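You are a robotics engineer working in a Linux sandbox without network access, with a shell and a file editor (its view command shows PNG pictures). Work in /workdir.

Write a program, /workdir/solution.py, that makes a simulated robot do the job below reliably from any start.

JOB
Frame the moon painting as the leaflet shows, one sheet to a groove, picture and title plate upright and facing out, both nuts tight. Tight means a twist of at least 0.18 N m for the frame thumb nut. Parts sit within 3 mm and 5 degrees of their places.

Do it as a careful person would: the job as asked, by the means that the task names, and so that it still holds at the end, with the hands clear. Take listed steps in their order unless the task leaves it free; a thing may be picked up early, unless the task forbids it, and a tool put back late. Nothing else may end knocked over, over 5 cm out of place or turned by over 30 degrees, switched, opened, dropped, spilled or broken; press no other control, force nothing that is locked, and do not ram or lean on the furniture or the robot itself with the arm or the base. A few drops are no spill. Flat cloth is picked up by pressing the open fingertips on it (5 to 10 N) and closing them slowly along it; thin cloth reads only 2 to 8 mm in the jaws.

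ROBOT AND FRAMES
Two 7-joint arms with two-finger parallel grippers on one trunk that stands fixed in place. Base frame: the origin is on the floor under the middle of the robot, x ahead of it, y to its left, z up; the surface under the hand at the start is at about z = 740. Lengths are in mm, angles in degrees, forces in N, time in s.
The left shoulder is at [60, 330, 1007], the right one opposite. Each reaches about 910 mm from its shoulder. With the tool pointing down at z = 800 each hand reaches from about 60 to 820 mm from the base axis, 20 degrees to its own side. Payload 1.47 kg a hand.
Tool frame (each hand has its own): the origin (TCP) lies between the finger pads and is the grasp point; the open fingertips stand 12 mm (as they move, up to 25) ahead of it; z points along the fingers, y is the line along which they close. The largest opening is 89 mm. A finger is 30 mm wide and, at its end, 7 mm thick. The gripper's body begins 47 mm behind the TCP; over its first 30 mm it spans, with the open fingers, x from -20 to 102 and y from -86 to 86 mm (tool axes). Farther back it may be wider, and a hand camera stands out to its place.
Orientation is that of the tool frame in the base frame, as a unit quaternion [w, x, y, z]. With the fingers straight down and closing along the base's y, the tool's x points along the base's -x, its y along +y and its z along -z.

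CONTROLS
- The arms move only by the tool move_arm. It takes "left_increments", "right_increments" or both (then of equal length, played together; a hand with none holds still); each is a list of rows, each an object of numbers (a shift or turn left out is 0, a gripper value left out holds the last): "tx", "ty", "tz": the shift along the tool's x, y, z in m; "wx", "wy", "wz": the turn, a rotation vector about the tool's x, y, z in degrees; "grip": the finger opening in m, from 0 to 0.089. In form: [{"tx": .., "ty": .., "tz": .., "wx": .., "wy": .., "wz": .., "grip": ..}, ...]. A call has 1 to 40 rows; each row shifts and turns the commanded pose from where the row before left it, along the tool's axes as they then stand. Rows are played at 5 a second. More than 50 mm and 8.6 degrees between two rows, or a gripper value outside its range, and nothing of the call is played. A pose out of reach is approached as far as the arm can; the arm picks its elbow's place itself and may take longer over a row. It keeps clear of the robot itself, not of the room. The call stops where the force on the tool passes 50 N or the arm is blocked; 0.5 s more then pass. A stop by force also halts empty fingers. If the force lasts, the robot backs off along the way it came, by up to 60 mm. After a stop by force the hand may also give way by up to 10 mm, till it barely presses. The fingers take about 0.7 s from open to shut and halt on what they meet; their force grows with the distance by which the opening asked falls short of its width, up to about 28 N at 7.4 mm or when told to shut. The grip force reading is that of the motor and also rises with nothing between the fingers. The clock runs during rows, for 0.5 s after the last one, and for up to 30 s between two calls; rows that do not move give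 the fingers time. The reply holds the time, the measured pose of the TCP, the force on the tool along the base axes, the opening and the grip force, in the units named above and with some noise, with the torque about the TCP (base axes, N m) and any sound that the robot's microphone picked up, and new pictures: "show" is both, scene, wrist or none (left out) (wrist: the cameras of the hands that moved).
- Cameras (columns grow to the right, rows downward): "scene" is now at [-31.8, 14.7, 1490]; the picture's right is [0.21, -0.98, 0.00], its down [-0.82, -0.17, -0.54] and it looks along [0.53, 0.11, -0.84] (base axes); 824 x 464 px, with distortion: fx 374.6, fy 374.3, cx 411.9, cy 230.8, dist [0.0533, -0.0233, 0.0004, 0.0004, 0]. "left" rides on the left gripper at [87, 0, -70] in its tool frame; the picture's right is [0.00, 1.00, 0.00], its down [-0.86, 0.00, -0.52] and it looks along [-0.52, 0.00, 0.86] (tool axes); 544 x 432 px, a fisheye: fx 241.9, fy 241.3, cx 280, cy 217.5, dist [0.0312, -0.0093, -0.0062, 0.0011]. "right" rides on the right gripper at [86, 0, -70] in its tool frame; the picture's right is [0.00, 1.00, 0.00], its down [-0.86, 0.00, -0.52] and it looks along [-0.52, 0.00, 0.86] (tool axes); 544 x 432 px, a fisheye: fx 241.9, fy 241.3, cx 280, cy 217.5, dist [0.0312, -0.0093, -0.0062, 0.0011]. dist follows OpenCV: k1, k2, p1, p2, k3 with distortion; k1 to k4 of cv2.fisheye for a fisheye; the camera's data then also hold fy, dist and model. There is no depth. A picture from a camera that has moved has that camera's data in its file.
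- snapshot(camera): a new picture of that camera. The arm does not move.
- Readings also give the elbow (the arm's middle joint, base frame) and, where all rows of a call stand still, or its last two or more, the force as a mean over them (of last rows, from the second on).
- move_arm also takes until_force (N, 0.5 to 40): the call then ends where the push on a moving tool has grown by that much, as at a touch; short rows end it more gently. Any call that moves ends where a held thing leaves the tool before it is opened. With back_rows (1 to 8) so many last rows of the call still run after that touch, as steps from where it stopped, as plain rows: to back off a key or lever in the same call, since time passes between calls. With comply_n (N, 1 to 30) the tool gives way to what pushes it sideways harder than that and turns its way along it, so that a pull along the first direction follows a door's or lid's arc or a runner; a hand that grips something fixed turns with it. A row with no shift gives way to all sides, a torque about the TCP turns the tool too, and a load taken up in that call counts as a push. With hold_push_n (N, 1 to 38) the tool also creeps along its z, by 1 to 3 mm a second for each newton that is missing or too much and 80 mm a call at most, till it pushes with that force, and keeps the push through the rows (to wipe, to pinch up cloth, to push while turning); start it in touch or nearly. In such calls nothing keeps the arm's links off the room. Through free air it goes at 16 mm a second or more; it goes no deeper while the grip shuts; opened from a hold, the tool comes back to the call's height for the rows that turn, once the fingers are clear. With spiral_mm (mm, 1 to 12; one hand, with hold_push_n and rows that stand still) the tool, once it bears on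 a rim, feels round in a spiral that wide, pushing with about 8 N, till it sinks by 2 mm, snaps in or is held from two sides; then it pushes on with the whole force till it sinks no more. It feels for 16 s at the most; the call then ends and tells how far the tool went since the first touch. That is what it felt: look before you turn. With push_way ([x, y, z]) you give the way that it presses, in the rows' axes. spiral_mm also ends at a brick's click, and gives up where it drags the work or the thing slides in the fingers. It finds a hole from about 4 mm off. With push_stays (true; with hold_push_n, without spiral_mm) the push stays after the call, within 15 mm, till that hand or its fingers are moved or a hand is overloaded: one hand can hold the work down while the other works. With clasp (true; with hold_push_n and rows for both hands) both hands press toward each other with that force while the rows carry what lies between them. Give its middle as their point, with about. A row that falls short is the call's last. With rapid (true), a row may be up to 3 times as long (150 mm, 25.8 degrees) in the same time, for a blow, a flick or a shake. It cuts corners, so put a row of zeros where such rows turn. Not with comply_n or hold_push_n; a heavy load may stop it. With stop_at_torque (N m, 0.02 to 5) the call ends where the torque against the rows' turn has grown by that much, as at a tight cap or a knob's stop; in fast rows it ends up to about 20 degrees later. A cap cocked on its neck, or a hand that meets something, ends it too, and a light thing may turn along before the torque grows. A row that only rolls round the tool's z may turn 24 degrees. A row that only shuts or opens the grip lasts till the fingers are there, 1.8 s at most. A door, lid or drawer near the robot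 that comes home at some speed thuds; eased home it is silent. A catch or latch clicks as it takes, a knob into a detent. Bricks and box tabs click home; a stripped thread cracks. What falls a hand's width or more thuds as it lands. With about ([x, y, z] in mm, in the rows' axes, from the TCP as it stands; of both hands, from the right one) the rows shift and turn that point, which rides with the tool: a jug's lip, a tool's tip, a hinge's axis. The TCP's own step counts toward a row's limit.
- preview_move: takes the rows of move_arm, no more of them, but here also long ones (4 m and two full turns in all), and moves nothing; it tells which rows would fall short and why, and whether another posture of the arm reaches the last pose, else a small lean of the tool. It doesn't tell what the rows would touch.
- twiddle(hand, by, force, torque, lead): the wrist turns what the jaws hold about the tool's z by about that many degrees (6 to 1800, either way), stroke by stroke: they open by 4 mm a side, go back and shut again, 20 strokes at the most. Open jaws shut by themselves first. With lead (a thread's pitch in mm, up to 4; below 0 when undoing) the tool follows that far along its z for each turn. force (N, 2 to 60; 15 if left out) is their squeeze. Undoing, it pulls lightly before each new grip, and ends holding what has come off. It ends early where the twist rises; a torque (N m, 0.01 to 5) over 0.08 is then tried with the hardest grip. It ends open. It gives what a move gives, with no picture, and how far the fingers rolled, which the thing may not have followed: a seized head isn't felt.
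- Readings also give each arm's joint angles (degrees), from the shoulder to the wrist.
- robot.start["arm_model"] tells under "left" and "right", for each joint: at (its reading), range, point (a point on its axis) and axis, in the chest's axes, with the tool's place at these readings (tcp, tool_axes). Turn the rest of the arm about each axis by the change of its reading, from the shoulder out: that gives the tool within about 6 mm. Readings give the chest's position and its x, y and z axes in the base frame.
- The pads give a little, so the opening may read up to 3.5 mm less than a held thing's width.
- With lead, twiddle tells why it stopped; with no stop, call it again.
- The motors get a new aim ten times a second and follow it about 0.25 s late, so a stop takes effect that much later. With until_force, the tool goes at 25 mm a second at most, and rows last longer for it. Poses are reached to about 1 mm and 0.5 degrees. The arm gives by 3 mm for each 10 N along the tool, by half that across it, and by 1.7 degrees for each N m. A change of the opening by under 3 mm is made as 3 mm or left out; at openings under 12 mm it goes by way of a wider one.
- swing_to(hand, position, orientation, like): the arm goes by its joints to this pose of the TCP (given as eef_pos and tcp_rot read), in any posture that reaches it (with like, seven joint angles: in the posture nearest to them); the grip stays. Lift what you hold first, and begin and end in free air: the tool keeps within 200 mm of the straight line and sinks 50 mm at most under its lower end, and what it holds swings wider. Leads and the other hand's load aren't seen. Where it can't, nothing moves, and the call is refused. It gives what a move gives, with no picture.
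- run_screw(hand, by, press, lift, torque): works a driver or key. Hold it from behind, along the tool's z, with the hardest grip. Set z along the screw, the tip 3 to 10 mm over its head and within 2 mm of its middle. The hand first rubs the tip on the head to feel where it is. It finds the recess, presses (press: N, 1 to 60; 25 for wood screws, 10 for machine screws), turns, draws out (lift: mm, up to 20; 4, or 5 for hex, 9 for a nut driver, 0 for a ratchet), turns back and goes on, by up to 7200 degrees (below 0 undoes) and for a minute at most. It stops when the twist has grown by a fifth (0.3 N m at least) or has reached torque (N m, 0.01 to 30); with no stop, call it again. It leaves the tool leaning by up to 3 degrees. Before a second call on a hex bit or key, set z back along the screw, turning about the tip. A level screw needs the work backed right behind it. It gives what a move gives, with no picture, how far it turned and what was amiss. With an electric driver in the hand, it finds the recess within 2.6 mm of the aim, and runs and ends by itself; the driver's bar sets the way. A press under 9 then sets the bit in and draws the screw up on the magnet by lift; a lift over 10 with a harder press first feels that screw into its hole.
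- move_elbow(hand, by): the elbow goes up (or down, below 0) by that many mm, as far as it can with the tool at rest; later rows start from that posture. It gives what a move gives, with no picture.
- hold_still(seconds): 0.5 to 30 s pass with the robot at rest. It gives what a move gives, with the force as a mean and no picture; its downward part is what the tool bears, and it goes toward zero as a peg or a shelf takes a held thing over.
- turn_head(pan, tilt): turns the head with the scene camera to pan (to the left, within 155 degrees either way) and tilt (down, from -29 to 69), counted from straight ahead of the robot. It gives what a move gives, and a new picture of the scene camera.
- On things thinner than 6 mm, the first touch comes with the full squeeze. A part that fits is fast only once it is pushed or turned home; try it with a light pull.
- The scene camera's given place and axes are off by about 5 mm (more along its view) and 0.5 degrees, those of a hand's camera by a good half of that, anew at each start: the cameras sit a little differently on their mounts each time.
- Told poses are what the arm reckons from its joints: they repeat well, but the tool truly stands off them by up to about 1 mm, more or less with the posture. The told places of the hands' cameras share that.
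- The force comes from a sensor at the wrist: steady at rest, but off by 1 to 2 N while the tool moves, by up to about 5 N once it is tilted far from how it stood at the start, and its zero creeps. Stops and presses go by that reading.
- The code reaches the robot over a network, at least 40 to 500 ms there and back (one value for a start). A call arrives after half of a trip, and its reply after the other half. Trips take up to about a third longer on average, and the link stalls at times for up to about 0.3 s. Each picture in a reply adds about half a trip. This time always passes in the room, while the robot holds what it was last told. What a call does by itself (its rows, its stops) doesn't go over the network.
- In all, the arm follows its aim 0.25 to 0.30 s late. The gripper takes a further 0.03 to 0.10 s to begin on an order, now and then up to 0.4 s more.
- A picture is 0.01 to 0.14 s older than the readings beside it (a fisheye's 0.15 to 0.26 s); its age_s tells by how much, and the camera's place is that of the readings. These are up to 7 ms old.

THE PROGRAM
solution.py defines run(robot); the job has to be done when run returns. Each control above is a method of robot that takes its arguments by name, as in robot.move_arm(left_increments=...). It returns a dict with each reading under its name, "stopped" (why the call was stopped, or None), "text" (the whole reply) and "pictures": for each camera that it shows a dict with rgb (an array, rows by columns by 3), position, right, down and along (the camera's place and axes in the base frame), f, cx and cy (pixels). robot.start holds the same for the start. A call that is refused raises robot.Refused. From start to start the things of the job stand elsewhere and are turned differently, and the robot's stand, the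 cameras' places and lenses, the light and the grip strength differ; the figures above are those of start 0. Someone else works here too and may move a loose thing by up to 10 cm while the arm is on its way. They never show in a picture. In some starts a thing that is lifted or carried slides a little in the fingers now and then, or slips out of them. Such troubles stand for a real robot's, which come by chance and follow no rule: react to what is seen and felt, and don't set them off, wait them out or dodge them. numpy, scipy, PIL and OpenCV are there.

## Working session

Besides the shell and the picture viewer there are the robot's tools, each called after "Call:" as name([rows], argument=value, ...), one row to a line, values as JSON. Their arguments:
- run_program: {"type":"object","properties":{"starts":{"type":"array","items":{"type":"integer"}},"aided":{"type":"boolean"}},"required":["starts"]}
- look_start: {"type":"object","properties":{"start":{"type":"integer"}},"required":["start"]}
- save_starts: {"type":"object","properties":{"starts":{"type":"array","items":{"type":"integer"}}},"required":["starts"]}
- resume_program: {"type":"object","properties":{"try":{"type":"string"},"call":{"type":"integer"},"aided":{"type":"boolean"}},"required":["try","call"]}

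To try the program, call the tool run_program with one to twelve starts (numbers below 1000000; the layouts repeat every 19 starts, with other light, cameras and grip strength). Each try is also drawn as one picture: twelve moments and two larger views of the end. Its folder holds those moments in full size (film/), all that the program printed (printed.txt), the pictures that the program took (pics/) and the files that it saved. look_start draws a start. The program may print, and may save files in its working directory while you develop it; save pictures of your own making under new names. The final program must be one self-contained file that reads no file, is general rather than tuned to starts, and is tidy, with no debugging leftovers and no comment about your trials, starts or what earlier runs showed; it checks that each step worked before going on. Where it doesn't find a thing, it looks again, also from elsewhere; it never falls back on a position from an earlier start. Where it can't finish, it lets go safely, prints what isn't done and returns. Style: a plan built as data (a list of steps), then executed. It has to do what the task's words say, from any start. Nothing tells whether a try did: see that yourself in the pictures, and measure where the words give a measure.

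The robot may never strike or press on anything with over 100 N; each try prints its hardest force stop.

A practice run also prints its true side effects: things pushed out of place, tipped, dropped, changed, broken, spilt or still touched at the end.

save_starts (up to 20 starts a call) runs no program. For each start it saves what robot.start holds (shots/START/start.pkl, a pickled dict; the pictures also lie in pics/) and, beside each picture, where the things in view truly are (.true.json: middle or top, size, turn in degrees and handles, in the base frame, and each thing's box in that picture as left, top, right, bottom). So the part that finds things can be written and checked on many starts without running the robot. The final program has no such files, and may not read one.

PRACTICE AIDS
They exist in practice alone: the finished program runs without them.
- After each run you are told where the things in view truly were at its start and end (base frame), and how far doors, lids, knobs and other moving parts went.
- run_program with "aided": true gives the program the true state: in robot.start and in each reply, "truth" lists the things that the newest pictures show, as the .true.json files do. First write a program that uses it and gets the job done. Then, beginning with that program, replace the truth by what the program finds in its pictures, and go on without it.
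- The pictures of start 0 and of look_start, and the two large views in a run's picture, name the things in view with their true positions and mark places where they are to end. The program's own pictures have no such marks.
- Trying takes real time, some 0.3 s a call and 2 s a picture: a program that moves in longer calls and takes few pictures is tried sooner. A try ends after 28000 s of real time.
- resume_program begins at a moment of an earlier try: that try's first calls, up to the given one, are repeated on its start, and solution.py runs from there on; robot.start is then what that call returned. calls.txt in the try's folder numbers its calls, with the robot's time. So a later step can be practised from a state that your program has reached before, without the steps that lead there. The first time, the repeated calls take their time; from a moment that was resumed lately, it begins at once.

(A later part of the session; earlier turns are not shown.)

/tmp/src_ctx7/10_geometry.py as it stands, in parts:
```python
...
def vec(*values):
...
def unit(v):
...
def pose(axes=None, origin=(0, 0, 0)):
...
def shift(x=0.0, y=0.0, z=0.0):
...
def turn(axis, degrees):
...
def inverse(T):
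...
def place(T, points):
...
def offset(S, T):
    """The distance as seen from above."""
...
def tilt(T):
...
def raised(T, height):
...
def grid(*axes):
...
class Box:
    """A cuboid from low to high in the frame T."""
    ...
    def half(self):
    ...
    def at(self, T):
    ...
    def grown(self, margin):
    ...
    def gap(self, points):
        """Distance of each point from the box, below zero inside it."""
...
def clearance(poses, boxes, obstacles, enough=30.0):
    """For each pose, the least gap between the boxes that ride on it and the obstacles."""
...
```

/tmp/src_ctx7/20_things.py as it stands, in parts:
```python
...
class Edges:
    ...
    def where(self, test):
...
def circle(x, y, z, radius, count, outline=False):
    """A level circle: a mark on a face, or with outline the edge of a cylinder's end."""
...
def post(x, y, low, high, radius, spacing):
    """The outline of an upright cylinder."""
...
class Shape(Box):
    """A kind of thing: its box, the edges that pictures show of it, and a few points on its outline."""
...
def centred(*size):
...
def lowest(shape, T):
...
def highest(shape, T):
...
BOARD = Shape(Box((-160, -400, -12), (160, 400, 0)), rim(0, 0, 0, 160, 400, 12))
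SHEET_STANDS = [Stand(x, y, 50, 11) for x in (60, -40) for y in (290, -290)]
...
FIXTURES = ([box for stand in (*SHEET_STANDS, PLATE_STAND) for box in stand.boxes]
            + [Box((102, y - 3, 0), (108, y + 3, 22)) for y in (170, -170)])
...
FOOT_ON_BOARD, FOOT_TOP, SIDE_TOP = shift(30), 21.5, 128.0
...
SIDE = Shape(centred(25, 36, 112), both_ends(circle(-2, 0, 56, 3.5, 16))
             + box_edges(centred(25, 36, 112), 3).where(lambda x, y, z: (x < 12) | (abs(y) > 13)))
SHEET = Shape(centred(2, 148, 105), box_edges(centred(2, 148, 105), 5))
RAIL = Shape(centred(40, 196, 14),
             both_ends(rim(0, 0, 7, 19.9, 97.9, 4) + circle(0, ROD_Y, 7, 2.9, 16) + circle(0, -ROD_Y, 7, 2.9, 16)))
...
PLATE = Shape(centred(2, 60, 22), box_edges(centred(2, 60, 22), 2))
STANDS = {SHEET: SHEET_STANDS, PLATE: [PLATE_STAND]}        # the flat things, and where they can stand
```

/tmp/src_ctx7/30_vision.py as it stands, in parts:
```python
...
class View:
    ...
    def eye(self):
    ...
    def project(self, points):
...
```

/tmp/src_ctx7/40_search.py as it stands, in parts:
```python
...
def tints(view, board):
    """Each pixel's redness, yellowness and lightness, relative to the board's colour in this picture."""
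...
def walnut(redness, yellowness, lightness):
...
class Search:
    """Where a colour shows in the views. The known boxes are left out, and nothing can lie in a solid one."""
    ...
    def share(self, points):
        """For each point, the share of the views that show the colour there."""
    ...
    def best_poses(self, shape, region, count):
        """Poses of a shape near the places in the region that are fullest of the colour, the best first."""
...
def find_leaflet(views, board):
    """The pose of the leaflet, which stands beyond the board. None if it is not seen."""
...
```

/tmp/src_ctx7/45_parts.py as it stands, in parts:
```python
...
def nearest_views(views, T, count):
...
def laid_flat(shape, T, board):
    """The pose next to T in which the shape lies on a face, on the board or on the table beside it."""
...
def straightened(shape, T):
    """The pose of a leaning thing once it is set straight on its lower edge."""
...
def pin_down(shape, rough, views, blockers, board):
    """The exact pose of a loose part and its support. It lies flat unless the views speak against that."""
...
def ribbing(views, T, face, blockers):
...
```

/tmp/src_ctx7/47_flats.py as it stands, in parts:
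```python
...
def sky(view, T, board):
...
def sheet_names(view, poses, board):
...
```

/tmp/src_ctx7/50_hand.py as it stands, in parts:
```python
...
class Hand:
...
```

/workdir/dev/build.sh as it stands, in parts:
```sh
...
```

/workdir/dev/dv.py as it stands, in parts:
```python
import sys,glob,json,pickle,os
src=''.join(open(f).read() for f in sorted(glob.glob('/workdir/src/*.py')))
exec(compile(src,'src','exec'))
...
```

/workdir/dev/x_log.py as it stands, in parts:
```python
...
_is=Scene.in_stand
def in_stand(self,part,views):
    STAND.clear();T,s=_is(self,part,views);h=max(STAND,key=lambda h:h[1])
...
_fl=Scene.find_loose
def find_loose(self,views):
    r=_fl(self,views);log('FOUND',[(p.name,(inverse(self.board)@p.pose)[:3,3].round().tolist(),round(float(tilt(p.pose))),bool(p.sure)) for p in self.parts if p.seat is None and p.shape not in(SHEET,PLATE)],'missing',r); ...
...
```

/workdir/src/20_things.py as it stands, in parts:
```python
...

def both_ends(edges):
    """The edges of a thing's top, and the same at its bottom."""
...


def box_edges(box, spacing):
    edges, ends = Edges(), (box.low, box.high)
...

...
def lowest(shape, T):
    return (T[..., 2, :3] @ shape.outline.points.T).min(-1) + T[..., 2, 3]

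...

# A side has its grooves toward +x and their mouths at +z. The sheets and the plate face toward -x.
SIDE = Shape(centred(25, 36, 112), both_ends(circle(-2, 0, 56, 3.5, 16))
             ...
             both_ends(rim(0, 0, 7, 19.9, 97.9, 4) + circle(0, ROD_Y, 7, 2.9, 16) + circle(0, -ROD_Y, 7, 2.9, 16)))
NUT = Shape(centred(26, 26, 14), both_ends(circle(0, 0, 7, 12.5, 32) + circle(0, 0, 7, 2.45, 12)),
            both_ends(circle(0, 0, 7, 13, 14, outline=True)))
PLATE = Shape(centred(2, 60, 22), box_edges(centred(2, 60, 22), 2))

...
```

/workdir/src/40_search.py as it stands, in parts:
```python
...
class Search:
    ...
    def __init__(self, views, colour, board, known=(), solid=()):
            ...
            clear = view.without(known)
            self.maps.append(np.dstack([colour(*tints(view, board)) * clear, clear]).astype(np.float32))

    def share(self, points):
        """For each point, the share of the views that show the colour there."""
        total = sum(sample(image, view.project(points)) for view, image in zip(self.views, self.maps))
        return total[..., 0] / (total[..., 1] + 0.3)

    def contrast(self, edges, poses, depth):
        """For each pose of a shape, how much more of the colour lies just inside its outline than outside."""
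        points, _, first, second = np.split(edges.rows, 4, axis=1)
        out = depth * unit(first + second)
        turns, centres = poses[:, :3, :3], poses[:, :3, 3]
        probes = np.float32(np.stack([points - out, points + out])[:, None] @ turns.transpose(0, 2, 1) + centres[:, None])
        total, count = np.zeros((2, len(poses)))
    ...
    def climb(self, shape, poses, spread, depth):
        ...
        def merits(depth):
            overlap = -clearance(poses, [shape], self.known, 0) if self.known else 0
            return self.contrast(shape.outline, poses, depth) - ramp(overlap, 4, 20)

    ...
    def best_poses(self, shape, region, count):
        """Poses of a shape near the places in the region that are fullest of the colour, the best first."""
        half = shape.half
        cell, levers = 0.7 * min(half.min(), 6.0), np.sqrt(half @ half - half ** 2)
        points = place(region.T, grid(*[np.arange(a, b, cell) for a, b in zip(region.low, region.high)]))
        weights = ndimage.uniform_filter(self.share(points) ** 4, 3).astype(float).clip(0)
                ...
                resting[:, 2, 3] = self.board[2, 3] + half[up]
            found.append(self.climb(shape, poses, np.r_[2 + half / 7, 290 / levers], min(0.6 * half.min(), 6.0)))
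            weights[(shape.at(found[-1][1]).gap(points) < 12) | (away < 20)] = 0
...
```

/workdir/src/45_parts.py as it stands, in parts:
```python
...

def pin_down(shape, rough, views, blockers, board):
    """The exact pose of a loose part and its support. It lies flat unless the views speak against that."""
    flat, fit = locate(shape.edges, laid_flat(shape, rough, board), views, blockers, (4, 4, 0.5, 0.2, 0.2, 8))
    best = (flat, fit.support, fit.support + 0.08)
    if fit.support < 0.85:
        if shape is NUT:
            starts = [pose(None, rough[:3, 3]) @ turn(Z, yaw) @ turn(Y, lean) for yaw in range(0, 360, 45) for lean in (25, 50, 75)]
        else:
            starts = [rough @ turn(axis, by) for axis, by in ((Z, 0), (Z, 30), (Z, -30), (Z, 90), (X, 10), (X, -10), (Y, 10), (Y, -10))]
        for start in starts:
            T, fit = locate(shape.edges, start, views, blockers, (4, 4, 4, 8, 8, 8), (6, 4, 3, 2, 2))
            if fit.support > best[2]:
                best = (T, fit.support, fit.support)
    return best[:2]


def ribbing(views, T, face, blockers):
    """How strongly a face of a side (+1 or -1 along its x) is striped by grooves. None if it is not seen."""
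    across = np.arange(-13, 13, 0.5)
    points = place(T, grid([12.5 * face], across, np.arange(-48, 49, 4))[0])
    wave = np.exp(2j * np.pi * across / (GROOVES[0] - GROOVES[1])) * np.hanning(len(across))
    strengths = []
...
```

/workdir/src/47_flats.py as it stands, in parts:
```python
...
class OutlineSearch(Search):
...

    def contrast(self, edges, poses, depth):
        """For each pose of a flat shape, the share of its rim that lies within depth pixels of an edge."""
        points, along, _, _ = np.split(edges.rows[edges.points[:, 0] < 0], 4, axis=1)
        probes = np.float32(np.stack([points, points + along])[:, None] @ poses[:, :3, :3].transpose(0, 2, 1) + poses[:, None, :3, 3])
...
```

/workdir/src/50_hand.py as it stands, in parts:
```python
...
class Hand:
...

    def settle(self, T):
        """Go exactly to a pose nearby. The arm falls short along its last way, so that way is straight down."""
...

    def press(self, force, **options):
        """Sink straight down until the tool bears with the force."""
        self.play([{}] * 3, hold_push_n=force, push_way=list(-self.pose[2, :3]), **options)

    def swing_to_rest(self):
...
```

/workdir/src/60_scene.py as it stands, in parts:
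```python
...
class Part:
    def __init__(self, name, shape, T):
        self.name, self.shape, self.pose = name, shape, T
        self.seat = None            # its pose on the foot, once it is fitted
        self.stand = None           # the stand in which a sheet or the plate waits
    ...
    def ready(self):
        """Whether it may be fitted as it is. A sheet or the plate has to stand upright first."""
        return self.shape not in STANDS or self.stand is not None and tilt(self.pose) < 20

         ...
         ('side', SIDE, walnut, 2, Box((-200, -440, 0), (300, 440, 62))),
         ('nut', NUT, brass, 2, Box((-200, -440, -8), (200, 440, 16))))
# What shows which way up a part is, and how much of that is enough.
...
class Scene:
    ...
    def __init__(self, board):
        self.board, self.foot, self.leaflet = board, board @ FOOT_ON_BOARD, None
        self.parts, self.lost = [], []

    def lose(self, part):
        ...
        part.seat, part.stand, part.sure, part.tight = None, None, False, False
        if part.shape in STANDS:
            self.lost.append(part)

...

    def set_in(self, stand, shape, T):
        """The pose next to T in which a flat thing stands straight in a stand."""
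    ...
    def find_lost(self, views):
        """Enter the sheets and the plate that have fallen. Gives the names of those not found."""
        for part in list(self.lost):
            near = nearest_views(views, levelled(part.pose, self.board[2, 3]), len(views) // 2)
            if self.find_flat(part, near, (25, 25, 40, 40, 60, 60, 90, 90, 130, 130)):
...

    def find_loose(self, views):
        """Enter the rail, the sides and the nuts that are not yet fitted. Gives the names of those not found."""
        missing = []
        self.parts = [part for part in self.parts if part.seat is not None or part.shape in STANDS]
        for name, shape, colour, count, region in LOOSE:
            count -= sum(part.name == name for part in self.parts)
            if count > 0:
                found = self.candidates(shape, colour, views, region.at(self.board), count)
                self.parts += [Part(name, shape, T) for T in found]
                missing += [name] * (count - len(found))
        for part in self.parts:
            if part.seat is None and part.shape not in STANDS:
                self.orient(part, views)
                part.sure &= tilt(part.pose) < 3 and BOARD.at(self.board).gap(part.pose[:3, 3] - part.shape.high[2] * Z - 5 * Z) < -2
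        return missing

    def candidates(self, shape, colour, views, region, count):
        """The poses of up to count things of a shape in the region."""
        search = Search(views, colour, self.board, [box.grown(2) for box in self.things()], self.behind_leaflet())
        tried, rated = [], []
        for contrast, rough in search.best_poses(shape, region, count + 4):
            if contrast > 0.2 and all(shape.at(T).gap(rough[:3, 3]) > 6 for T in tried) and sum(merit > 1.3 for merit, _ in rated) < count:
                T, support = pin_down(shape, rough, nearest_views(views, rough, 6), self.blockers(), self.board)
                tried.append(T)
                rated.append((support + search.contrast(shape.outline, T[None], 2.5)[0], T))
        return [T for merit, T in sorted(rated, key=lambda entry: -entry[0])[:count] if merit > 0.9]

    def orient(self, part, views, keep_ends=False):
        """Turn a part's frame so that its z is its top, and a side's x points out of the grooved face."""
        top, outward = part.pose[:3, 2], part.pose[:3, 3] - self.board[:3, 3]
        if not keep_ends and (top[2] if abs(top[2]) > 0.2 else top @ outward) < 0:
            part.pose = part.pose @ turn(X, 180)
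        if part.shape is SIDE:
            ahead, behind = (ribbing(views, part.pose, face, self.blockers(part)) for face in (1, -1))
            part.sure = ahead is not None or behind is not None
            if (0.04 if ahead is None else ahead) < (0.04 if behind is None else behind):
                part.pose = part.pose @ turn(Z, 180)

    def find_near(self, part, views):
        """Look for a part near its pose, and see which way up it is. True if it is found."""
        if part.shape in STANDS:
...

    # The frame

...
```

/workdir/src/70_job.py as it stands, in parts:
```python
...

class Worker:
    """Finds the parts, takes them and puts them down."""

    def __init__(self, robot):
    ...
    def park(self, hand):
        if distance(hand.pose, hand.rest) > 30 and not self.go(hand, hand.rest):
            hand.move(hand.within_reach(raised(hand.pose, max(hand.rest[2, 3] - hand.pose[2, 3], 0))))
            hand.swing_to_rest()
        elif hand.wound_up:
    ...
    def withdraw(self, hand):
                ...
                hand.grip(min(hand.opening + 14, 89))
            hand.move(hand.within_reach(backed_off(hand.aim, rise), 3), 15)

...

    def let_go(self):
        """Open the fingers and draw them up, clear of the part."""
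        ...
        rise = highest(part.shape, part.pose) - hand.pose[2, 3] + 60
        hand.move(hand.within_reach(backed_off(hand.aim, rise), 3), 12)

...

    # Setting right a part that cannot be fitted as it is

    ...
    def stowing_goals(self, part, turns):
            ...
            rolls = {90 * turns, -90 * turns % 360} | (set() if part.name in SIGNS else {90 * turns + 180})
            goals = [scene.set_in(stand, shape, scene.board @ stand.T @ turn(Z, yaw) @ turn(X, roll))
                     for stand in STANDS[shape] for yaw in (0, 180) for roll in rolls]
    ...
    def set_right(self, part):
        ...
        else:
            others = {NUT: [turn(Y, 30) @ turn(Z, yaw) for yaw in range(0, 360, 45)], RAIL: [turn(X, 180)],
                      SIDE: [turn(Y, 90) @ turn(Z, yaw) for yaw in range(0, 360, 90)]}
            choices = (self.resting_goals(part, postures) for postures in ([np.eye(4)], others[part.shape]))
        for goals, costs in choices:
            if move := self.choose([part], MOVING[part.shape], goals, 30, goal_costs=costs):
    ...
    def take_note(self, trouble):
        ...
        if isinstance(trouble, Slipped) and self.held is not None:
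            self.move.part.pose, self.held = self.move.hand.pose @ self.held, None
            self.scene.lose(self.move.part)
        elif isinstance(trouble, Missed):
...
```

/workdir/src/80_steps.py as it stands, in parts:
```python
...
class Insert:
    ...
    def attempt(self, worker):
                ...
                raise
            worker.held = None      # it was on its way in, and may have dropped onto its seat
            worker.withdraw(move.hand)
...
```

```bash
cd /workdir && cat > /tmp/ed.py <<'E'
import re
def sub(f,a,b,n=1):
    f='/workdir/src/'+f if '/' not in f else f
    import glob
    f=glob.glob(f+'*')[0]
    s=open(f).read()
    assert s.count(a)>=1,('missing',f,a[:60])
    assert n==0 or s.count(a)==n,('count',s.count(a),f,a[:60])
    open(f,'w').write(s.replace(a,b))
def between(f,a,b,new):
    import glob
    f=glob.glob('/workdir/src/'+f+'*')[0];s=open(f).read()
    i=s.index(a);j=s.index(b,i+1) if b else len(s)
    open(f,'w').write(s[:i]+new+s[j:])
E
cp /tmp/ed.py dev/ed.py; cat > /tmp/e1.py <<'E'
exec(open('/workdir/dev/ed.py').read())
between('20','def both_ends','def box_edges','''def underneath(edges):
    """Edges that were drawn for a thing's top, mirrored to its bottom."""
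    return edges.at(np.diag([1, 1, -1, 1]))


def both_ends(edges):
    return edges + underneath(edges)


''')
sub('20',"shape.outline.points.T","shape.edges.points.T",2)
between('20','NUT = Shape','PLATE = Shape','''NUT_HEAD = circle(0, 0, 7, 12.7, 24, outline=True) + underneath(circle(0, 0, 2, 12.9, 24, outline=True))
NUT = Shape(centred(26, 26, 14),
            NUT_HEAD + post(0, 0, -2, 7, 13, 3) + circle(0, 0, 7, 12.5, 32) + both_ends(circle(0, 0, 7, 2.45, 12))
            + underneath(circle(0, 0, 2, 12.5, 32) + circle(0, 0, 7, 7, 16)), NUT_HEAD)
''')
sub('20',"# A side has its grooves toward +x and their mouths at +z. The sheets and the plate face toward -x.",
"# A side has its grooves toward +x and their mouths at +z. A nut has its head at +z and a collar under it.\n# The sheets and the plate face toward -x.")
# colour search for thin shapes
between('40','    def contrast','        turns, centres','''    def contrast(self, shape, poses, depth):
        """For each pose of a shape, how much more of the colour lies just inside its outline than outside."""
        points, _, first, second = np.split(shape.outline.rows, 4, axis=1)
        out = depth * unit(first + second)
        inner = place(shape.T, shape.local(points - out).clip(shape.low + 1, shape.high - 1))
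''')
sub('40',"np.stack([points - out, points + out])","np.stack([inner, points + out])")
sub('40',"self.contrast(shape.outline, poses, depth)","self.contrast(shape, poses, depth)")
sub('40',"""        half = shape.half
        cell, levers = 0.7 * min(half.min(), 6.0), np.sqrt(half @ half - half ** 2)
""","""        half, size = shape.half, np.clip(shape.half.min(), 5, 10)
        cell, levers = 0.7 * min(size, 6.0), np.sqrt(half @ half - half ** 2)
""")
sub('40',"min(0.6 * half.min(), 6.0)))","0.6 * size))")
sub('47',"def contrast(self, edges, poses, depth)","def contrast(self, shape, poses, depth)")
sub('47',"np.split(edges.rows[edges.points[:, 0] < 0], 4, axis=1)","np.split(shape.outline.where(lambda x, y, z: x < 0).rows, 4, axis=1)")
sub('60',"search.contrast(shape.outline, T[None], 2.5)","search.contrast(shape, T[None], 2.5)")
between('45','def pin_down','def ribbing','''def pin_down(shape, rough, views, blockers, board):
    """The exact pose of a loose part and its support. It lies flat unless the views speak against that."""
    if shape is NUT:
        flats = [pose(None, rough[:3, 3]) @ turn(Y, leaning) for leaning in (0, 180)]
        starts = [pose(turn(Z, yaw)[:3, :3], place(rough, 2.5 * Z)) @ turn(Y, leaning) @ shift(z=-2.5)
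                  for yaw in range(0, 360, 45) for leaning in range(25, 180, 26)]
    else:
        flats = [rough]
        starts = [rough @ turn(axis, by) for axis, angles in ((Z, (0, 30, -30, 90)), (X, (10, -10)), (Y, (10, -10)))
                  for by in angles]
    fits = [locate(shape.edges, laid_flat(shape, T, board), views, blockers, (4, 4, 0.5, 0.2, 0.2, 8)) for T in flats]
    best, fit = max(fits, key=lambda entry: entry[1].support)
    support, to_beat = fit.support, fit.support + 0.08
    for start in starts if support < 0.85 else ():
        T, fit = locate(shape.edges, start, views, blockers, (4, 4, 4, 8, 8, 8), (6, 4, 3, 2, 2))
        if fit.support > to_beat:
            best, support, to_beat = T, fit.support, fit.support
    return best, support


''')
sub('50','''    def settle(self, T):''','''    def rise(self, T):
        """Go toward a pose higher up, as far as the arm can."""
        if stopped := self.play(rows_through(self.aim, between(self.aim, self.within_reach(T, 3), 15)[:40])):
            raise Trouble(f'the {self.name} hand cannot rise: {stopped}')

    def settle(self, T):''')
sub('50','''    def press(self, force, **options):
        """Sink straight down until the tool bears with the force."""
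        self.play([{}] * 3, hold_push_n=force, push_way=list(-self.pose[2, :3]), **options)
''','''    def press(self, force, poses=(), **options):
        """Sink straight down until the tool bears with the force, and keep it so on the way through the poses."""
        rows = rows_through(self.aim, poses) or [{}] * 3
        self.play(rows, hold_push_n=float(force), push_way=list(-self.pose[2, :3]), **options)
''')
sub('70',"            hand.move(hand.within_reach(raised(hand.pose, max(hand.rest[2, 3] - hand.pose[2, 3], 0))))\n","            hand.rise(raised(hand.aim, max(hand.rest[2, 3] - hand.pose[2, 3], 0)))\n")
sub('70',"hand.move(hand.within_reach(backed_off(hand.aim, rise), 3), 15)","hand.rise(backed_off(hand.aim, rise))")
sub('70',"hand.move(hand.within_reach(backed_off(hand.aim, rise), 3), 12)","hand.rise(backed_off(hand.aim, rise))")
between('70','    def let_go','    # Setting right','''    def part_with(self):
        """Note that the held part is held no more."""
        part = self.move.part
        part.pose = part.left_at = self.move.hand.pose @ self.held
        self.held = None

    def let_go(self):
        """Open the fingers and draw them up, clear of the part."""
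        hand, part = self.move.hand, self.move.part
        self.part_with()
        hand.grip(min(self.move.grasp.width + (12 if part.shape is SHEET else 14), 89))
        hand.rise(backed_off(hand.aim, highest(part.shape, part.pose) - hand.pose[2, 3] + 60))

    def put_down(self, goal):
        """Put the held part down at a goal other than its seat."""
        scene, hand, part = self.scene, self.move.hand, self.move.part
        stand = scene.stand_of(part.shape, goal)
        self.carry(raised(goal, 30))
        view = hand.look()
        self.sight_held(view)
        if stand:
            scene.locate_stand(stand, [view], [box.at(hand.pose) for box in self.load(hand)])
            self.slot_in(stand, scene.set_in(stand, part.shape, goal))
        else:
            hand.settle(raised(goal, 12) @ inverse(self.held))
            hand.touch(raised(hand.aim, -18), 3, 2)
        part.sure = False
        self.let_go()

    def slot_in(self, stand, goal):
        """Set the held sheet or plate on a stand's blocks, and rub it over them until it has sunk into the slot."""
        hand, across = self.move.hand, self.scene.slots[stand][:3, 0]
        hand.settle(shift(*3.5 * across) @ raised(goal, stand.depth + 14) @ inverse(self.held))
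        force = np.clip(hand.wrench[2] + 2.5, 1, 8)
        hand.touch(raised(hand.aim, -stand.depth - 22), 3, 1.5)
        top = hand.pose[2, 3]
        for slide in [-0.8] * 10 + [0.8] * 12:
            sunk = top - hand.pose[2, 3]
            if sunk > stand.depth - 2:
                break
            middle = pose(None, (hand.aim @ self.held)[:3, 3])
            slid = shift(*slide * (sunk < 1.5) * across) @ middle
            hand.press(force, [slid @ turn(Z, yaw) @ inverse(middle) @ hand.aim for yaw in (0, 0.7, 0.7, -0.7, -0.7, 0)])

''')
sub('70',"scene.set_in(stand, shape, scene.board @ stand.T @ turn(Z, yaw) @ turn(X, roll))","scene.set_in(stand, shape, scene.slots[stand] @ turn(Z, yaw) @ turn(X, roll))")
between('70',"            others = {NUT","        for goals, costs in choices","""            choices = (self.resting_goals(part, postures) for postures in POSTURES[part.shape])
""")
sub('70','''

class Worker:''','''# How a part may be put down: ready to be fitted at best, else in a posture on the way there.
POSTURES = {SIDE: ([np.eye(4)], [turn(Y, 90) @ turn(Z, yaw) for yaw in range(0, 360, 90)]),
            RAIL: ([np.eye(4)], [turn(X, 180)]),
            NUT: ([np.eye(4)], *([turn(Y, leaning) @ turn(Z, yaw) for yaw in range(0, 360, 45)] for leaning in (30, 90)))}


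class Worker:''')
sub('70',"            self.move.part.pose, self.held = self.move.hand.pose @ self.held, None\n","            self.part_with()\n")
sub('80',"            worker.held = None      # it was","            worker.part_with()      # it was")
# scene
sub('60',"        self.seat = None            # its","        self.left_at = T            # where a hand last had it\n        self.seat = None            # its")
sub('60','''self.shape not in STANDS or self.stand is not None and tilt(self.pose) < 20''','''self.shape not in STANDS or tilt(self.pose) < 20''')
sub('60',"""         ('nut', NUT, brass, 2, Box((-200, -440, -8), (200, 440, 16))))""","""         ('nut', NUT, brass, 2, Box((-200, -440, -8), (200, 440, 40))),
         ('plate', PLATE, brass, 1, Box((-200, -440, -12), (200, 440, 44))))""")
sub('60',"        self.parts, self.lost = [], []\n","        self.slots = {stand: board @ stand.T for stands in STANDS.values() for stand in stands}\n        self.parts, self.lost = [], []\n")
sub('60',"""        if part.shape in STANDS:
            self.lost.append(part)""","""        if part.shape is SHEET:
            self.lost.append(part)""")
between('60',"    def set_in","    def in_stand",'''    def locate_stand(self, stand, views, hiding):
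        """Correct the pose of a stand's slot by the views."""
        blockers = self.things()[len(FIXTURES):] + hiding
        T, fit = locate(stand.edges, self.slots[stand], views, blockers, (2, 2, 0.5, 0.1, 0.1, 0.3), (5, 3, 2, 2))
        if fit.support > 0.5 and fit.count > 30:
            self.slots[stand] = T

    def set_in(self, stand, shape, T):
        """The pose next to T in which a flat thing stands straight in a stand."""
        local = inverse(self.slots[stand]) @ T
        axes = local[:3, :3].round()
        return self.slots[stand] @ pose(axes, (0, local[1, 3], np.abs(axes[2]) @ shape.half))

    def stand_of(self, shape, T):
        """The stand in which a thing at this pose stands, or None."""
        for stand in STANDS.get(shape, ()):
            slot = self.slots[stand]
            if abs(T[:3, 0] @ slot[:3, 0]) > 0.96 and np.abs(T[:3, :3].T @ slot[:3, 1]).max() > 0.998:
                off = (straightened(shape, T) - self.set_in(stand, shape, T))[:3, 3]
                if offset(T, slot) < 25 and np.hypot(*off[:2]) < 4.5 and abs(off[2]) < 3:
                    return stand
        return None

    def find_standing(self, views, overview):
        """Enter the sheets and the plate, which wait in their stands."""
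        for shape, stands in STANDS.items():
            poses = [self.slots[stand] @ shift(z=shape.high[2]) for stand in stands]
            names = sheet_names(overview, poses, self.board) if shape is SHEET else ['plate']
            for name, T, stand in zip(names, poses, stands):
                part = Part(name, shape, T)
                part.stand = stand
                part.sure = name not in SIGNS or name == 'painting' and sky(overview, T, self.board) > SIGNS[name][1]
                self.parts.append(part)
        for part in self.parts:
            near = nearest_views(views, part.pose, 8)
            self.locate_stand(part.stand, near, [])
            part.pose, _ = self.in_stand(part, near)

''')
sub('60','''        """Enter the sheets and the plate that have fallen. Gives the names of those not found."""
        for part in list(self.lost):
''','''        """Enter the sheets that have fallen. Gives the names of those not found."""
        for part in list(self.lost):
            part.pose = part.left_at
''')
between('60',"    def find_loose","    # The frame",'''    def find_loose(self, views):
        """Enter the parts that are found by their colour and not yet fitted. Gives the names of those not found."""
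        missing = []
        self.parts = [part for part in self.parts if part.seat is not None or part.stand or part.shape is SHEET]
        for name, shape, colour, count, region in LOOSE:
            count -= sum(part.name == name for part in self.parts)
            if count > 0:
                found = self.candidates(shape, colour, views, region.at(self.board), count)
                self.parts += [Part(name, shape, T) for T in found]
                missing += [name] * (count - len(found))
        for part in self.parts:
            if part.seat is None and not part.stand and part.shape is not SHEET:
                self.orient(part, views)
                on_board = BOARD.at(self.board).gap(part.pose[:3, 3] - (part.shape.high[2] + 5) * Z) < -2
                part.sure &= tilt(part.pose) < 3 and on_board and part.shape is not PLATE
        return missing

    def candidates(self, shape, colour, views, region, count):
        """The poses of up to count things of a shape in the region."""
        known = [box.grown(2) for box in self.things()]
        if colour is brass:
            del known[:len(FIXTURES) + 1]       # the stands and the foot are not of that colour, and may bear the part
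        search, tried, rated = Search(views, colour, self.board, known, self.behind_leaflet()), [], []
        for contrast, rough in search.best_poses(shape, region, count + 4):
            is_new = all(shape.at(T).gap(rough[:3, 3]) > 6 for T in tried)
            if contrast > 0.2 and is_new and sum(merit > 1.3 for merit, _ in rated) < count:
                T, support = pin_down(shape, rough, nearest_views(views, rough, 6), self.blockers(), self.board)
                tried.append(T)
                rated.append((support + search.contrast(shape, T[None], 2.5)[0], T))
        return [T for merit, T in sorted(rated, key=lambda entry: -entry[0])[:count] if merit > 0.9]

    def orient(self, part, views, like=None):
        """Turn a part's frame to where its features are: a face, grooves, or a top like that of an earlier pose."""
        if part.shape in STANDS:
            self.orient_flat(part, views)
        elif part.shape is not NUT:
            top, outward = part.pose[:3, 2], part.pose[:3, 3] - self.board[:3, 3]
            upward = like[:3, 2] if like is not None and part.shape is SIDE else Z if abs(top[2]) > 0.2 else outward
            part.pose = part.pose @ turn(X, 180 * (top @ upward < 0))
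        if part.shape is SIDE:
            ahead, behind = (ribbing(views, part.pose, face, self.blockers(part)) for face in (1, -1))
            part.sure = ahead is not None or behind is not None
            if (0.04 if ahead is None else ahead) < (0.04 if behind is None else behind):
                part.pose = part.pose @ turn(Z, 180)

    def find_near(self, part, views):
        """Look for a part near its pose, and see which way up it is. True if it is found."""
        before = part.pose
        found = part.shape in STANDS and self.find_flat(part, views)
        if not found and part.shape is not SHEET:
            colour = next(colour for name, _, colour, _, _ in LOOSE if name == part.name)
            self.parts.remove(part)
            poses = self.candidates(part.shape, colour, views, centred(70, 70, 40).at(pose(None, before[:3, 3])), 1)
            self.parts.append(part)
            T, support = (poses[0], 1) if poses else pin_down(part.shape, before, views, self.blockers(part), self.board)
            if found := support > 0.65:
                part.pose, part.stand = T, self.stand_of(part.shape, T)
        if found:
            self.orient(part, views, before)
        return found

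''')
E
python3 /tmp/e1.py && dev/build.sh dev/x_log.py && cat dev/t_parts.py | head -40
```

```text
2190 solution.py
from dv import *
import time
for s in (map(int,sys.argv[1:]) if sys.argv[1:] else SURVEYS):
    c=calibrated(s);V,B,F,tr=c['V'],c['B'],c['F'],c['tr']
    t0=time.time()
    L,sc=find_leaflet(V+[c['scene']],B)
    Lt=L
    for t in named(tr,'picture frame leaflet'): Lt=tpose(t);Lt[2,3]=740;Lt=Lt@shift(-96.5)
    print(s,s%19,'leaflet %.2f'%sc,xyz(inverse(Lt)@L).round(1),'%.1fs'%(time.time()-t0))
    known=[FOOT.at(F)]+[SHEET.at(B@shift(*st,56)).grown(3) for st in SHEET_STANDS]+[PLATE.at(B@shift(-115,-190,15)).grown(3)]+[b.at(B) for b in FIXTURES[:5]]
    leaf=Box((0,-210,0),(60,210,297),L@turn(Y,27))
    for name,shape,col,n,reg in (('frame top rail',RAIL,walnut,1,Box((-200,-440,0),(200,440,20),B)),('grooved frame side',SIDE,walnut,2,Box((-200,-440,0),(300,440,62),B)),('frame thumb nut',NUT,brass,2,Box((-200,-440,-8),(200,440,16),B))):
        E=Search(V,col,B,known);E.known=known+[leaf]
        kept=[]
        for sc,T in E.best_poses(shape,reg,n+4):
            if any(shape.at(K).gap(T[:3,3])<8 for K in kept) or sc<0.2: continue
            kept.append(T)
            if len(kept)>n+(shape is SIDE): break
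            vs=nearest_views(V,T,6)
            T,sup=pin_down(shape,T,vs,known,B)
            ts=named(tr,name);d=[np.linalg.norm(T[:3,3]-t['centre']) for t in ts];t=ts[int(np.argmin(d))]
            ex=''
            if shape is SIDE: ex=' rib '+' '.join('-' if r is None else '%.3f'%r for r in (ribbing(V,T,f,known) for f in (1,-1)))+' yaw %.0f/%.0f'%(heading(T[:3,0]),t['yaw'])
            print('   %-10s c %.2f->%.2f sup %.2f off %5.1f tilt %2.0f/%2.0f'%(name[-9:],sc,E.contrast(shape.outline,T[None],2.5)[0],sup,min(d),min(tilt(T),180-tilt(T)),t['tilt'])+ex)
            if len(kept)<=n and shape is not NUT: known=known+[shape.at(T)]
    print('   time %.1f'%(time.time()-t0))
```

```bash
cd /workdir/dev && cat > t_scene.py <<'E'
from dv import *
import time
np.set_printoptions(precision=1)
TN=dict(side='grooved frame side',rail='frame top rail',nut='frame thumb nut',plate='title plate')
for s in (map(int,sys.argv[1:]) if sys.argv[1:] else SURVEYS):
    c=calibrated(s);V,B,tr=c['V'],c['B'],c['tr'];t0=time.time()
    sc=Scene(B);sc.move_foot(c['F']);sc.leaflet=find_leaflet([c['scene']]+V,B)
    Lt=tpose(named(tr,'picture frame leaflet')[0]);Lt[2,3]=740;Lt=Lt@shift(-96.5)
    sc.find_standing(V,c['scene']);miss=sc.find_loose(V);out=[]
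    for p in sc.parts:
        if p.shape in STANDS: continue
        ts=named(tr,TN[p.name]);t=min(ts,key=lambda t:np.linalg.norm(p.pose[:3,3]-t['centre']))
        out.append('%s %.0f t%.0f/%d%s'%(p.name[0],np.linalg.norm(p.pose[:3,3]-t['centre']),tilt(p.pose),t['tilt'],'' if p.sure else '?'))
    print(s,s%19,'L',xyz(inverse(Lt)@sc.leaflet).round(),miss,' | '.join(out),'slots',[tuple((inverse(B@k.T)@T)[:2,3].round().astype(int).tolist()) for k,T in sc.slots.items()],'%.0fs'%(time.time()-t0),flush=True)
E
python3 t_scene.py 19 20 21 23 24 25 > /tmp/o1 2>&1 & python3 t_scene.py 26 27 30 33 34 35 > /tmp/o2 2>&1; wait; cat /tmp/o1 /tmp/o2
```

```text
19 0 L [ 4.  1. -1.  0.] [] r 1 t0/0 | s 2 t45/45? | s 2 t49/49? | n 2 t0/0 | n 1 t0/0 slots [(0, 0), (0, 0), (0, 0), (0, 0), (0, 0)] 10s
20 1 L [ 4.  2. -1. -0.] [] r 2 t0/0 | s 2 t0/0 | s 1 t0/0 | n 2 t0/0 | n 2 t0/0 slots [(0, 0), (0, 0), (0, 0), (0, 0), (0, 0)] 18s
21 2 L [ 2. -0. -1. -0.] ['side'] r 2 t0/0 | s 2 t0/0 | n 1 t0/0 | n 2 t0/0 slots [(0, 1), (0, 0), (0, 0), (0, 0), (0, 0)] 12s
23 4 L [ 3. -0. -1. -0.] [] r 2 t0/0 | s 0 t0/0 | s 2 t0/0 | n 1 t0/0 | n 2 t24/23? slots [(0, 0), (-1, 0), (0, 0), (0, 0), (0, 0)] 14s
24 5 L [ 5.  0. -1.  1.] [] r 2 t0/0 | s 3 t0/0 | s 1 t0/0 | n 1 t0/0 | n 3 t74/73? slots [(-1, 0), (0, -1), (0, 0), (0, 0), (0, 0)] 18s
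Traceback (most recent call last):
  File "/workdir/dev/t_scene.py", line 8, in <module>
    Lt=tpose(named(tr,'picture frame leaflet')[0]);Lt[2,3]=740;Lt=Lt@shift(-96.5)
             ~~~~~~~~~~~~~~~~~~~~~~~~~~~~~~~~~^^^
IndexError: list index out of range
Traceback (most recent call last):
  File "/workdir/dev/t_scene.py", line 8, in <module>
    Lt=tpose(named(tr,'picture frame leaflet')[0]);Lt[2,3]=740;Lt=Lt@shift(-96.5)
             ~~~~~~~~~~~~~~~~~~~~~~~~~~~~~~~~~^^^
IndexError: list index out of range
```

```bash
cd /workdir/dev && python3 - <<'E'
s=open('t_scene.py').read()
s=s.replace("Lt=tpose(named(tr,'picture frame leaflet')[0]);Lt[2,3]=740;Lt=Lt@shift(-96.5)","lf=named(tr,'picture frame leaflet');Lt=tpose(lf[0]) if lf else sc.leaflet@shift(96.5);Lt[2,3]=740;Lt=Lt@shift(-96.5)")
s=s.replace("ts=named(tr,TN[p.name]);t=","ts=named(tr,TN[p.name]) or [dict(centre=vec(0,0,0),tilt=-1)];t=")
s=s.replace(",'slots',[tuple((inverse(B@k.T)@T)[:2,3].round().astype(int).tolist()) for k,T in sc.slots.items()]","")
open('t_scene.py','w').write(s)
E
python3 t_scene.py 25 26 27 > /tmp/o1 2>&1 & python3 t_scene.py 30 33 34 35 > /tmp/o2 2>&1; wait; cat /tmp/o1 /tmp/o2; python3 - <<'E'
from dv import *
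print([ (t['centre'],t['tilt']) for t in layout(2) if 'side' in t['name']])
sc=scene_of(21);print([(p.name,(inverse(sc.board)@p.pose)[:3,3].round(),round(tilt(p.pose))) for p in sc.parts if p.shape is SIDE])
E
```

```text
25 6 L [ 0. -0. -2. -0.] [] r 3 t0/0 | s 3 t0/0 | s 3 t0/0 | n 2 t0/0 | n 2 t52/53? 21s
26 7 L [ 0.  0. -1. -0.] ['side'] r 2 t0/0 | s 2 t0/0 | n 2 t0/0 | n 2 t0/0 15s
27 8 L [ 3.  1. -1. -1.] [] r 2 t0/0 | s 1 t0/0 | s 2 t84/84? | n 2 t0/0 | n 1 t0/0 13s
30 11 L [ 0.  0. -2. -0.] [] r 2 t0/0 | s 2 t0/0 | s 2 t0/0 | n 2 t0/0 | n 2 t0/0 20s
33 14 L [ 2. -0. -0. -0.] [] r 1 t0/0 | s 2 t0/0 | s 1 t0/0 | n 1 t0/0 | n 1 t0/0 12s
34 15 L [ 0.  0. -0. -0.] [] r 1 t0/0 | s 1 t0/0 | s 0 t0/0 | n 1 t0/0 | n 2 t0/0 11s
35 16 L [ 2. -0. -0.  0.] [] r 1 t0/0 | s 1 t0/0 | s 1 t90/90? | n 1 t34/26? | n 1 t0/0 18s
[([653.0, -75.0, 788.0], 46), ([437.0, -94.0, 808.0], 0)]Traceback (most recent call last):
  File "<stdin>", line 3, in <module>
NameError: name 'scene_of' is not defined. Did you mean: 'step_of'?
```

```bash
cd /workdir/dev && cat > /tmp/a.py <<'E'
import sys;sys.path.insert(0,'/workdir/dev')
from dv import *
import dv
np.set_printoptions(precision=1)
for s in (21,26,19,27,35):
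    c=calibrated(s);V,B,tr=c['V'],c['B'],c['tr']
    print(s,[((inverse(B)@pose(None,t['centre']))[:3,3],t['tilt']) for t in named(tr,'grooved frame side')])
    if s not in (21,26): continue
    sc=Scene(B);sc.move_foot(c['F']);sc.leaflet=find_leaflet([c['scene']]+V,B);sc.find_standing(V,c['scene'])
    print('leaflet',xyz(inverse(B)@sc.leaflet))
    sc.parts+=[Part('rail',RAIL,T) for T in sc.candidates(RAIL,walnut,V,LOOSE[0][4].at(B),1)]
    S=Search(V,walnut,B,[b.grown(2) for b in sc.things()],sc.behind_leaflet())
    for con,rough in S.best_poses(SIDE,LOOSE[1][4].at(B),6):
        T,sup=pin_down(SIDE,rough,nearest_views(V,rough,6),sc.blockers(),B)
        print('  %.2f'%con,(inverse(B)@rough)[:3,3],'t%.0f'%tilt(rough),'->',(inverse(B)@T)[:3,3],'t%.0f sup %.2f con %.2f'%(tilt(T),sup,S.contrast(SIDE,T[None],2.5)[0]))
E
python3 /tmp/a.py
```

```text
21 [(array([ 222.5, -152.5,   37.2]), 46), (array([   6.9, -174.8,   57.2]), 0)]
leaflet [255.7  11.6 -12.   -8.1]
  0.82 [   5.3 -173.8   59.8] t1 -> [   5.2 -174.3   56.3] t0 sup 0.87 con 0.83
  0.27 [ 185.8 -144.3   50.2] t169 -> [ 187.1 -144.4   50.2] t169 sup 0.44 con 0.24
  0.24 [ 234.6 -112.3   44.2] t79 -> [ 240.9 -111.3   44.7] t78 sup 0.48 con 0.09
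  0.24 [ 225.5 -160.6   32.4] t30 -> [ 223.7 -162.    31.8] t36 sup 0.48 con 0.15
  0.21 [262.9  22.1  78.2] t2 -> [264.9  20.4  44. ] t0 sup 0.31 con 0.01
  0.20 [264.3 146.4  37.9] t91 -> [268.3 149.   35. ] t102 sup 0.42 con 0.21
26 [(array([ 206.4, -114.9,   33.7]), 54), (array([-142. ,  -15.6,   56.7]), 0)]
leaflet [255.8   3.4 -12.  -14.4]
  0.64 [-142.4  -15.1   59.4] t1 -> [-143.1  -14.6   56.1] t0 sup 0.87 con 0.58
  0.32 [ 235.4 -129.6   52. ] t90 -> [ 233.8 -131.8   57.1] t91 sup 0.47 con 0.29
  0.29 [ 183.5 -113.7   56. ] t14 -> [ 184.6 -112.4   56.5] t15 sup 0.51 con 0.22
  0.28 [ 200.4 -142.2   32.7] t123 -> [ 199.  -141.7    0.5] t90 sup 0.27 con 0.07
  0.27 [ 201.6 -106.7   39.5] t51 -> [ 204.4 -105.7   36.2] t48 sup 0.50 con 0.20
  0.24 [191.5 -88.6  49.6] t133 -> [196.1 -86.7  49.9] t134 sup 0.45 con 0.07
19 [(array([201.7, -39.5,  40.1]), 49), (array([ 201.5, -178.5,   38.1]), 45)]
27 [(array([-141.1,  199.3,   57.2]), 0), (array([216.6, -69. ,  11.2]), 84)]
35 [(array([ 235.4, -182.6,    6.4]), 90), (array([149.4,  96.4,  56.4]), 0)]
```

```bash
cd /workdir/dev && sed -i "s#glob.glob('/workdir/src/\*.py')#glob.glob(os.environ.get('SRC','/workdir/src')+'/*.py')#" dv.py && SRC=/tmp/src_ctx7 python3 t_scene.py 21 26; cat > /tmp/a.py <<'E'
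import sys;sys.path.insert(0,'/workdir/dev')
from dv import *
ims=[]
for s in (21,26):
    c=calibrated(s);V,B,tr=c['V'],c['B'],c['tr']
    t=[t for t in named(tr,'grooved frame side') if t['tilt']>10][0];T=pose(None,t['centre'])
    for v in nearest_views(V,T,5):
        u=v.project(np.array([t['centre']]))[0];x,y=int(u[0]),int(u[1])
        m=np.uint8(255*walnut(*tints(v,B)))
        crop=lambda I: cv2.resize(cv2.copyMakeBorder(I,70,70,70,70,0)[y:y+140,x:x+140],None,fx=1.6,fy=1.6)
        ims.append(np.vstack([crop(v.rgb[:,:,::-1]),crop(np.dstack([m]*3))]))
cv2.imwrite('/tmp/m.png',tile(ims,5))
E
python3 /tmp/a.py
```

```text
21 2 L [ 2. -0. -1. -0.] [] r 2 t0/0 | s 2 t0/0 | s 2 t46/46? | n 1 t0/0 | n 2 t0/0 9s
26 7 L [ 0.  0. -1. -0.] [] r 2 t0/0 | s 2 t0/0 | s 3 t53/54? | n 2 t0/0 | n 2 t0/0 10s
```

View /tmp/m.png

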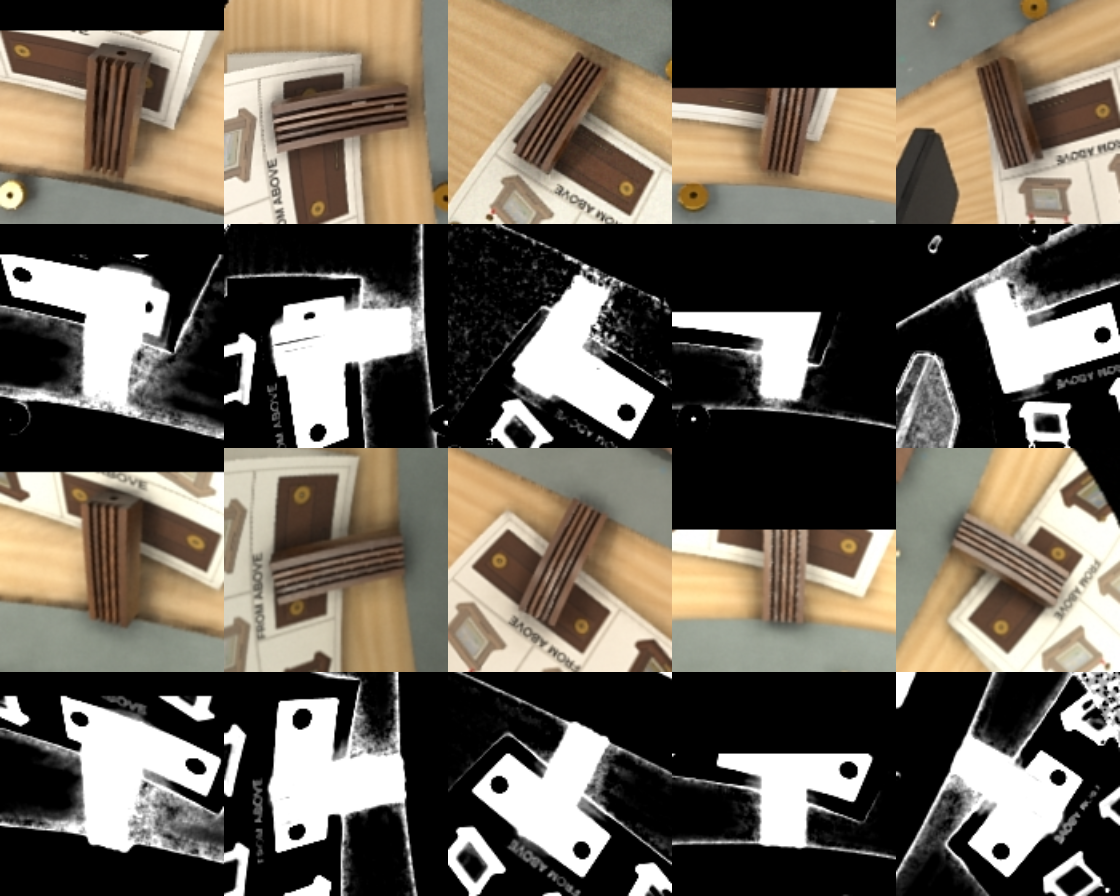

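```bash
cd /workdir/dev && cat > t_side.py <<'E'
from dv import *
import time,dv
np.set_printoptions(precision=1)
_init=Search.__init__;SEED=[0]
def init(self,*a,**k): _init(self,*a,**k);self.chance=np.random.default_rng(SEED[0])
Search.__init__=init
for s in sys.argv[1:]:
    if '_' in s:
        R=load_rec(s);V=R['V'][:12];B=R['board'];tr=list({(t['name'],tuple(t['centre'])):t for v in V for t in v.truth}.values())
        sc=Scene(B);sc.move_foot(B@FOOT_ON_BOARD);sc.leaflet=R['leaflet']
        sc.parts=[Part('s',SHEET,B@k.T@shift(z=52.5)) for k in SHEET_STANDS]
    else:
        c=calibrated(int(s));V,B,tr=c['V'],c['B'],c['tr']
        sc=Scene(B);sc.move_foot(c['F']);sc.leaflet=find_leaflet([c['scene']]+V,B);sc.find_standing(V,c['scene'])
    sc.parts+=[Part('rail',RAIL,T) for T in sc.candidates(RAIL,walnut,V,LOOSE[0][4].at(B),1)];out=[];t0=time.time()
    ts=named(tr,'grooved frame side')
    for SEED[0] in range(6):
        found=sc.candidates(SIDE,walnut,V,LOOSE[1][4].at(B),2)
        out.append('/'.join('%.0f'%min(np.linalg.norm(T[:3,3]-t['centre'])+abs(min(tilt(T),180-tilt(T))-min(t['tilt'],180-t['tilt'])) for t in ts) for T in found))
    print(s,[t['tilt'] for t in ts][:3],out,'%.0fs each'%((time.time()-t0)/6),flush=True)
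E
run2(){ python3 t_side.py 19 21 26 27 > /tmp/o1 2>&1 & python3 t_side.py 35 030_start38 030_start40 030_start46 030_start54 > /tmp/o2 2>&1; wait; cat /tmp/o1 /tmp/o2; }
run2
cat > /tmp/e1.py <<'E'
exec(open('/workdir/dev/ed.py').read())
sub('40','''            self.maps.append(np.dstack([colour(*tints(view, board)) * clear, clear]).astype(np.float32))
''','''            self.maps.append(np.dstack([colour(*tints(view, board)) * clear, clear]).astype(np.float32))
        for box in solid:
            self.leave_out_print(box)

    def leave_out_print(self, box):
        """Leave out those spots on a box's front that have the colour in all views."""
        points = place(box.T, grid([box.low[0]], *[np.arange(box.low[i], box.high[i], 2) for i in (1, 2)]).reshape(-1, 3))
        points = points[self.share(points) > 0.75]
        for view, image in zip(self.views, self.maps):
            for u, v in view.project(points).round().astype(int):
                image[max(v - 1, 0):max(v + 2, 0), max(u - 1, 0):max(u + 2, 0)] = 0
''')
E
python3 /tmp/e1.py; run2
```

```text
19 [49, 45] ['2/2', '2', '2', '3/2', '3/2', '2'] 6s each
21 [46, 0] ['2/2', '2/2', '2/2', '2/2', '2/2', '2/2'] 8s each
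26 [54, 0] ['2/2', '2/2', '2/4', '2/2', '2', '2'] 7s each
27 [0, 84] ['1/2', '1/2', '1/2', '1/2', '1/2', '1/2'] 6s each
35 [90, 0] ['1/1', '1/1', '1/1', '1/1', '1/1', '1/1'] 7s each
030_start38 [49, 45] ['1', '11', '1', '2/1', '2/1', '1'] 7s each
030_start40 [46, 0] ['0/2', '0/1', '0/1', '0/1', '0/2', '0/4'] 7s each
030_start46 [0, 84] ['0/3', '0/2', '0/2', '0/2', '0/2', '0/2'] 7s each
030_start54 [90, 0] ['1/1', '1/1', '1/1', '1/1', '1/1', '1/1'] 6s each
19 [49, 45] ['2/2', '3/2', '3/2', '3/2', '3/4', '3/2'] 6s each
21 [46, 0] ['2/9', '2/2', '2/2', '2/2', '2/2', '2'] 8s each
26 [54, 0] ['2/2', '2/7', '2/2', '2/13', '2/6', '2/20'] 6s each
27 [0, 84] ['1/2', '1/2', '1/2', '1/2', '1/2', '1/2'] 6s each
35 [90, 0] ['1/1', '1/1', '1/1', '1/1', '1/1', '1/1'] 5s each
030_start38 [49, 45] ['2/1', '1/1', '2/1', '2/6', '1/1', '1/1'] 6s each
030_start40 [46, 0] ['0/2', '0', '0/2', '0/17', '0', '0'] 8s each
030_start46 [0, 84] ['0/2', '0/2', '0/2', '0/2', '0/2', '0/2'] 6s each
030_start54 [90, 0] ['1/1', '1/1', '1', '1', '1/1', '1/1'] 5s each
```

```bash
cd /workdir/dev && cat > /tmp/a.py <<'E'
import sys;sys.path.insert(0,'/workdir/dev')
from dv import *
import dv
np.set_printoptions(precision=2)
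lo=Search.leave_out_print
for s in (19,21,26):
    c=calibrated(s);V,B,tr=c['V'],c['B'],c['tr']
    sc=Scene(B);sc.move_foot(c['F']);sc.leaflet=find_leaflet([c['scene']]+V,B);sc.find_standing(V,c['scene'])
    sc.parts+=[Part('rail',RAIL,T) for T in sc.candidates(RAIL,walnut,V,LOOSE[0][4].at(B),1)]
    Ts=[T for n,T in pickle.load(open('scene_%d.pkl'%s,'rb'))[1] if n=='side' and tilt(T)>10]
    for T in Ts:
        T,sup=pin_down(SIDE,T,nearest_views(V,T,6),sc.blockers(),B);L=inverse(B)@T
        print(s,'sup %.2f'%sup,'low %.1f'%lowest(SIDE,L),'axes z',L[2,:3],'overlap',clearance([T],[SIDE],sc.behind_leaflet()))
        for f in (lambda s,b:None,lo):
            Search.leave_out_print=f
            S=Search(V,walnut,B,[b.grown(2) for b in sc.things()],sc.behind_leaflet())
            print('   con',[round(float(S.contrast(SIDE,T[None],d)[0]),2) for d in (2.5,4,6)])
E
python3 /tmp/a.py
```

```text
19 sup 0.91 low -11.8 axes z [-0.71  0.01  0.7 ] overlap [0.37]
   con [0.52, 0.61, 0.63]
   con [0.53, 0.63, 0.66]
19 sup 0.89 low -11.5 axes z [0.01 0.76 0.65] overlap [0.96]
   con [0.41, 0.51, 0.56]
   con [0.42, 0.54, 0.6]
21 sup 0.92 low -11.3 axes z [0.72 0.   0.7 ] overlap [1.04]
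   con [0.36, 0.47, 0.53]
   con [0.34, 0.45, 0.52]
26 sup 0.90 low -11.7 axes z [-0.78 -0.17  0.6 ] overlap [3.32]
   con [0.33, 0.42, 0.48]
   con [0.4, 0.5, 0.58]
```

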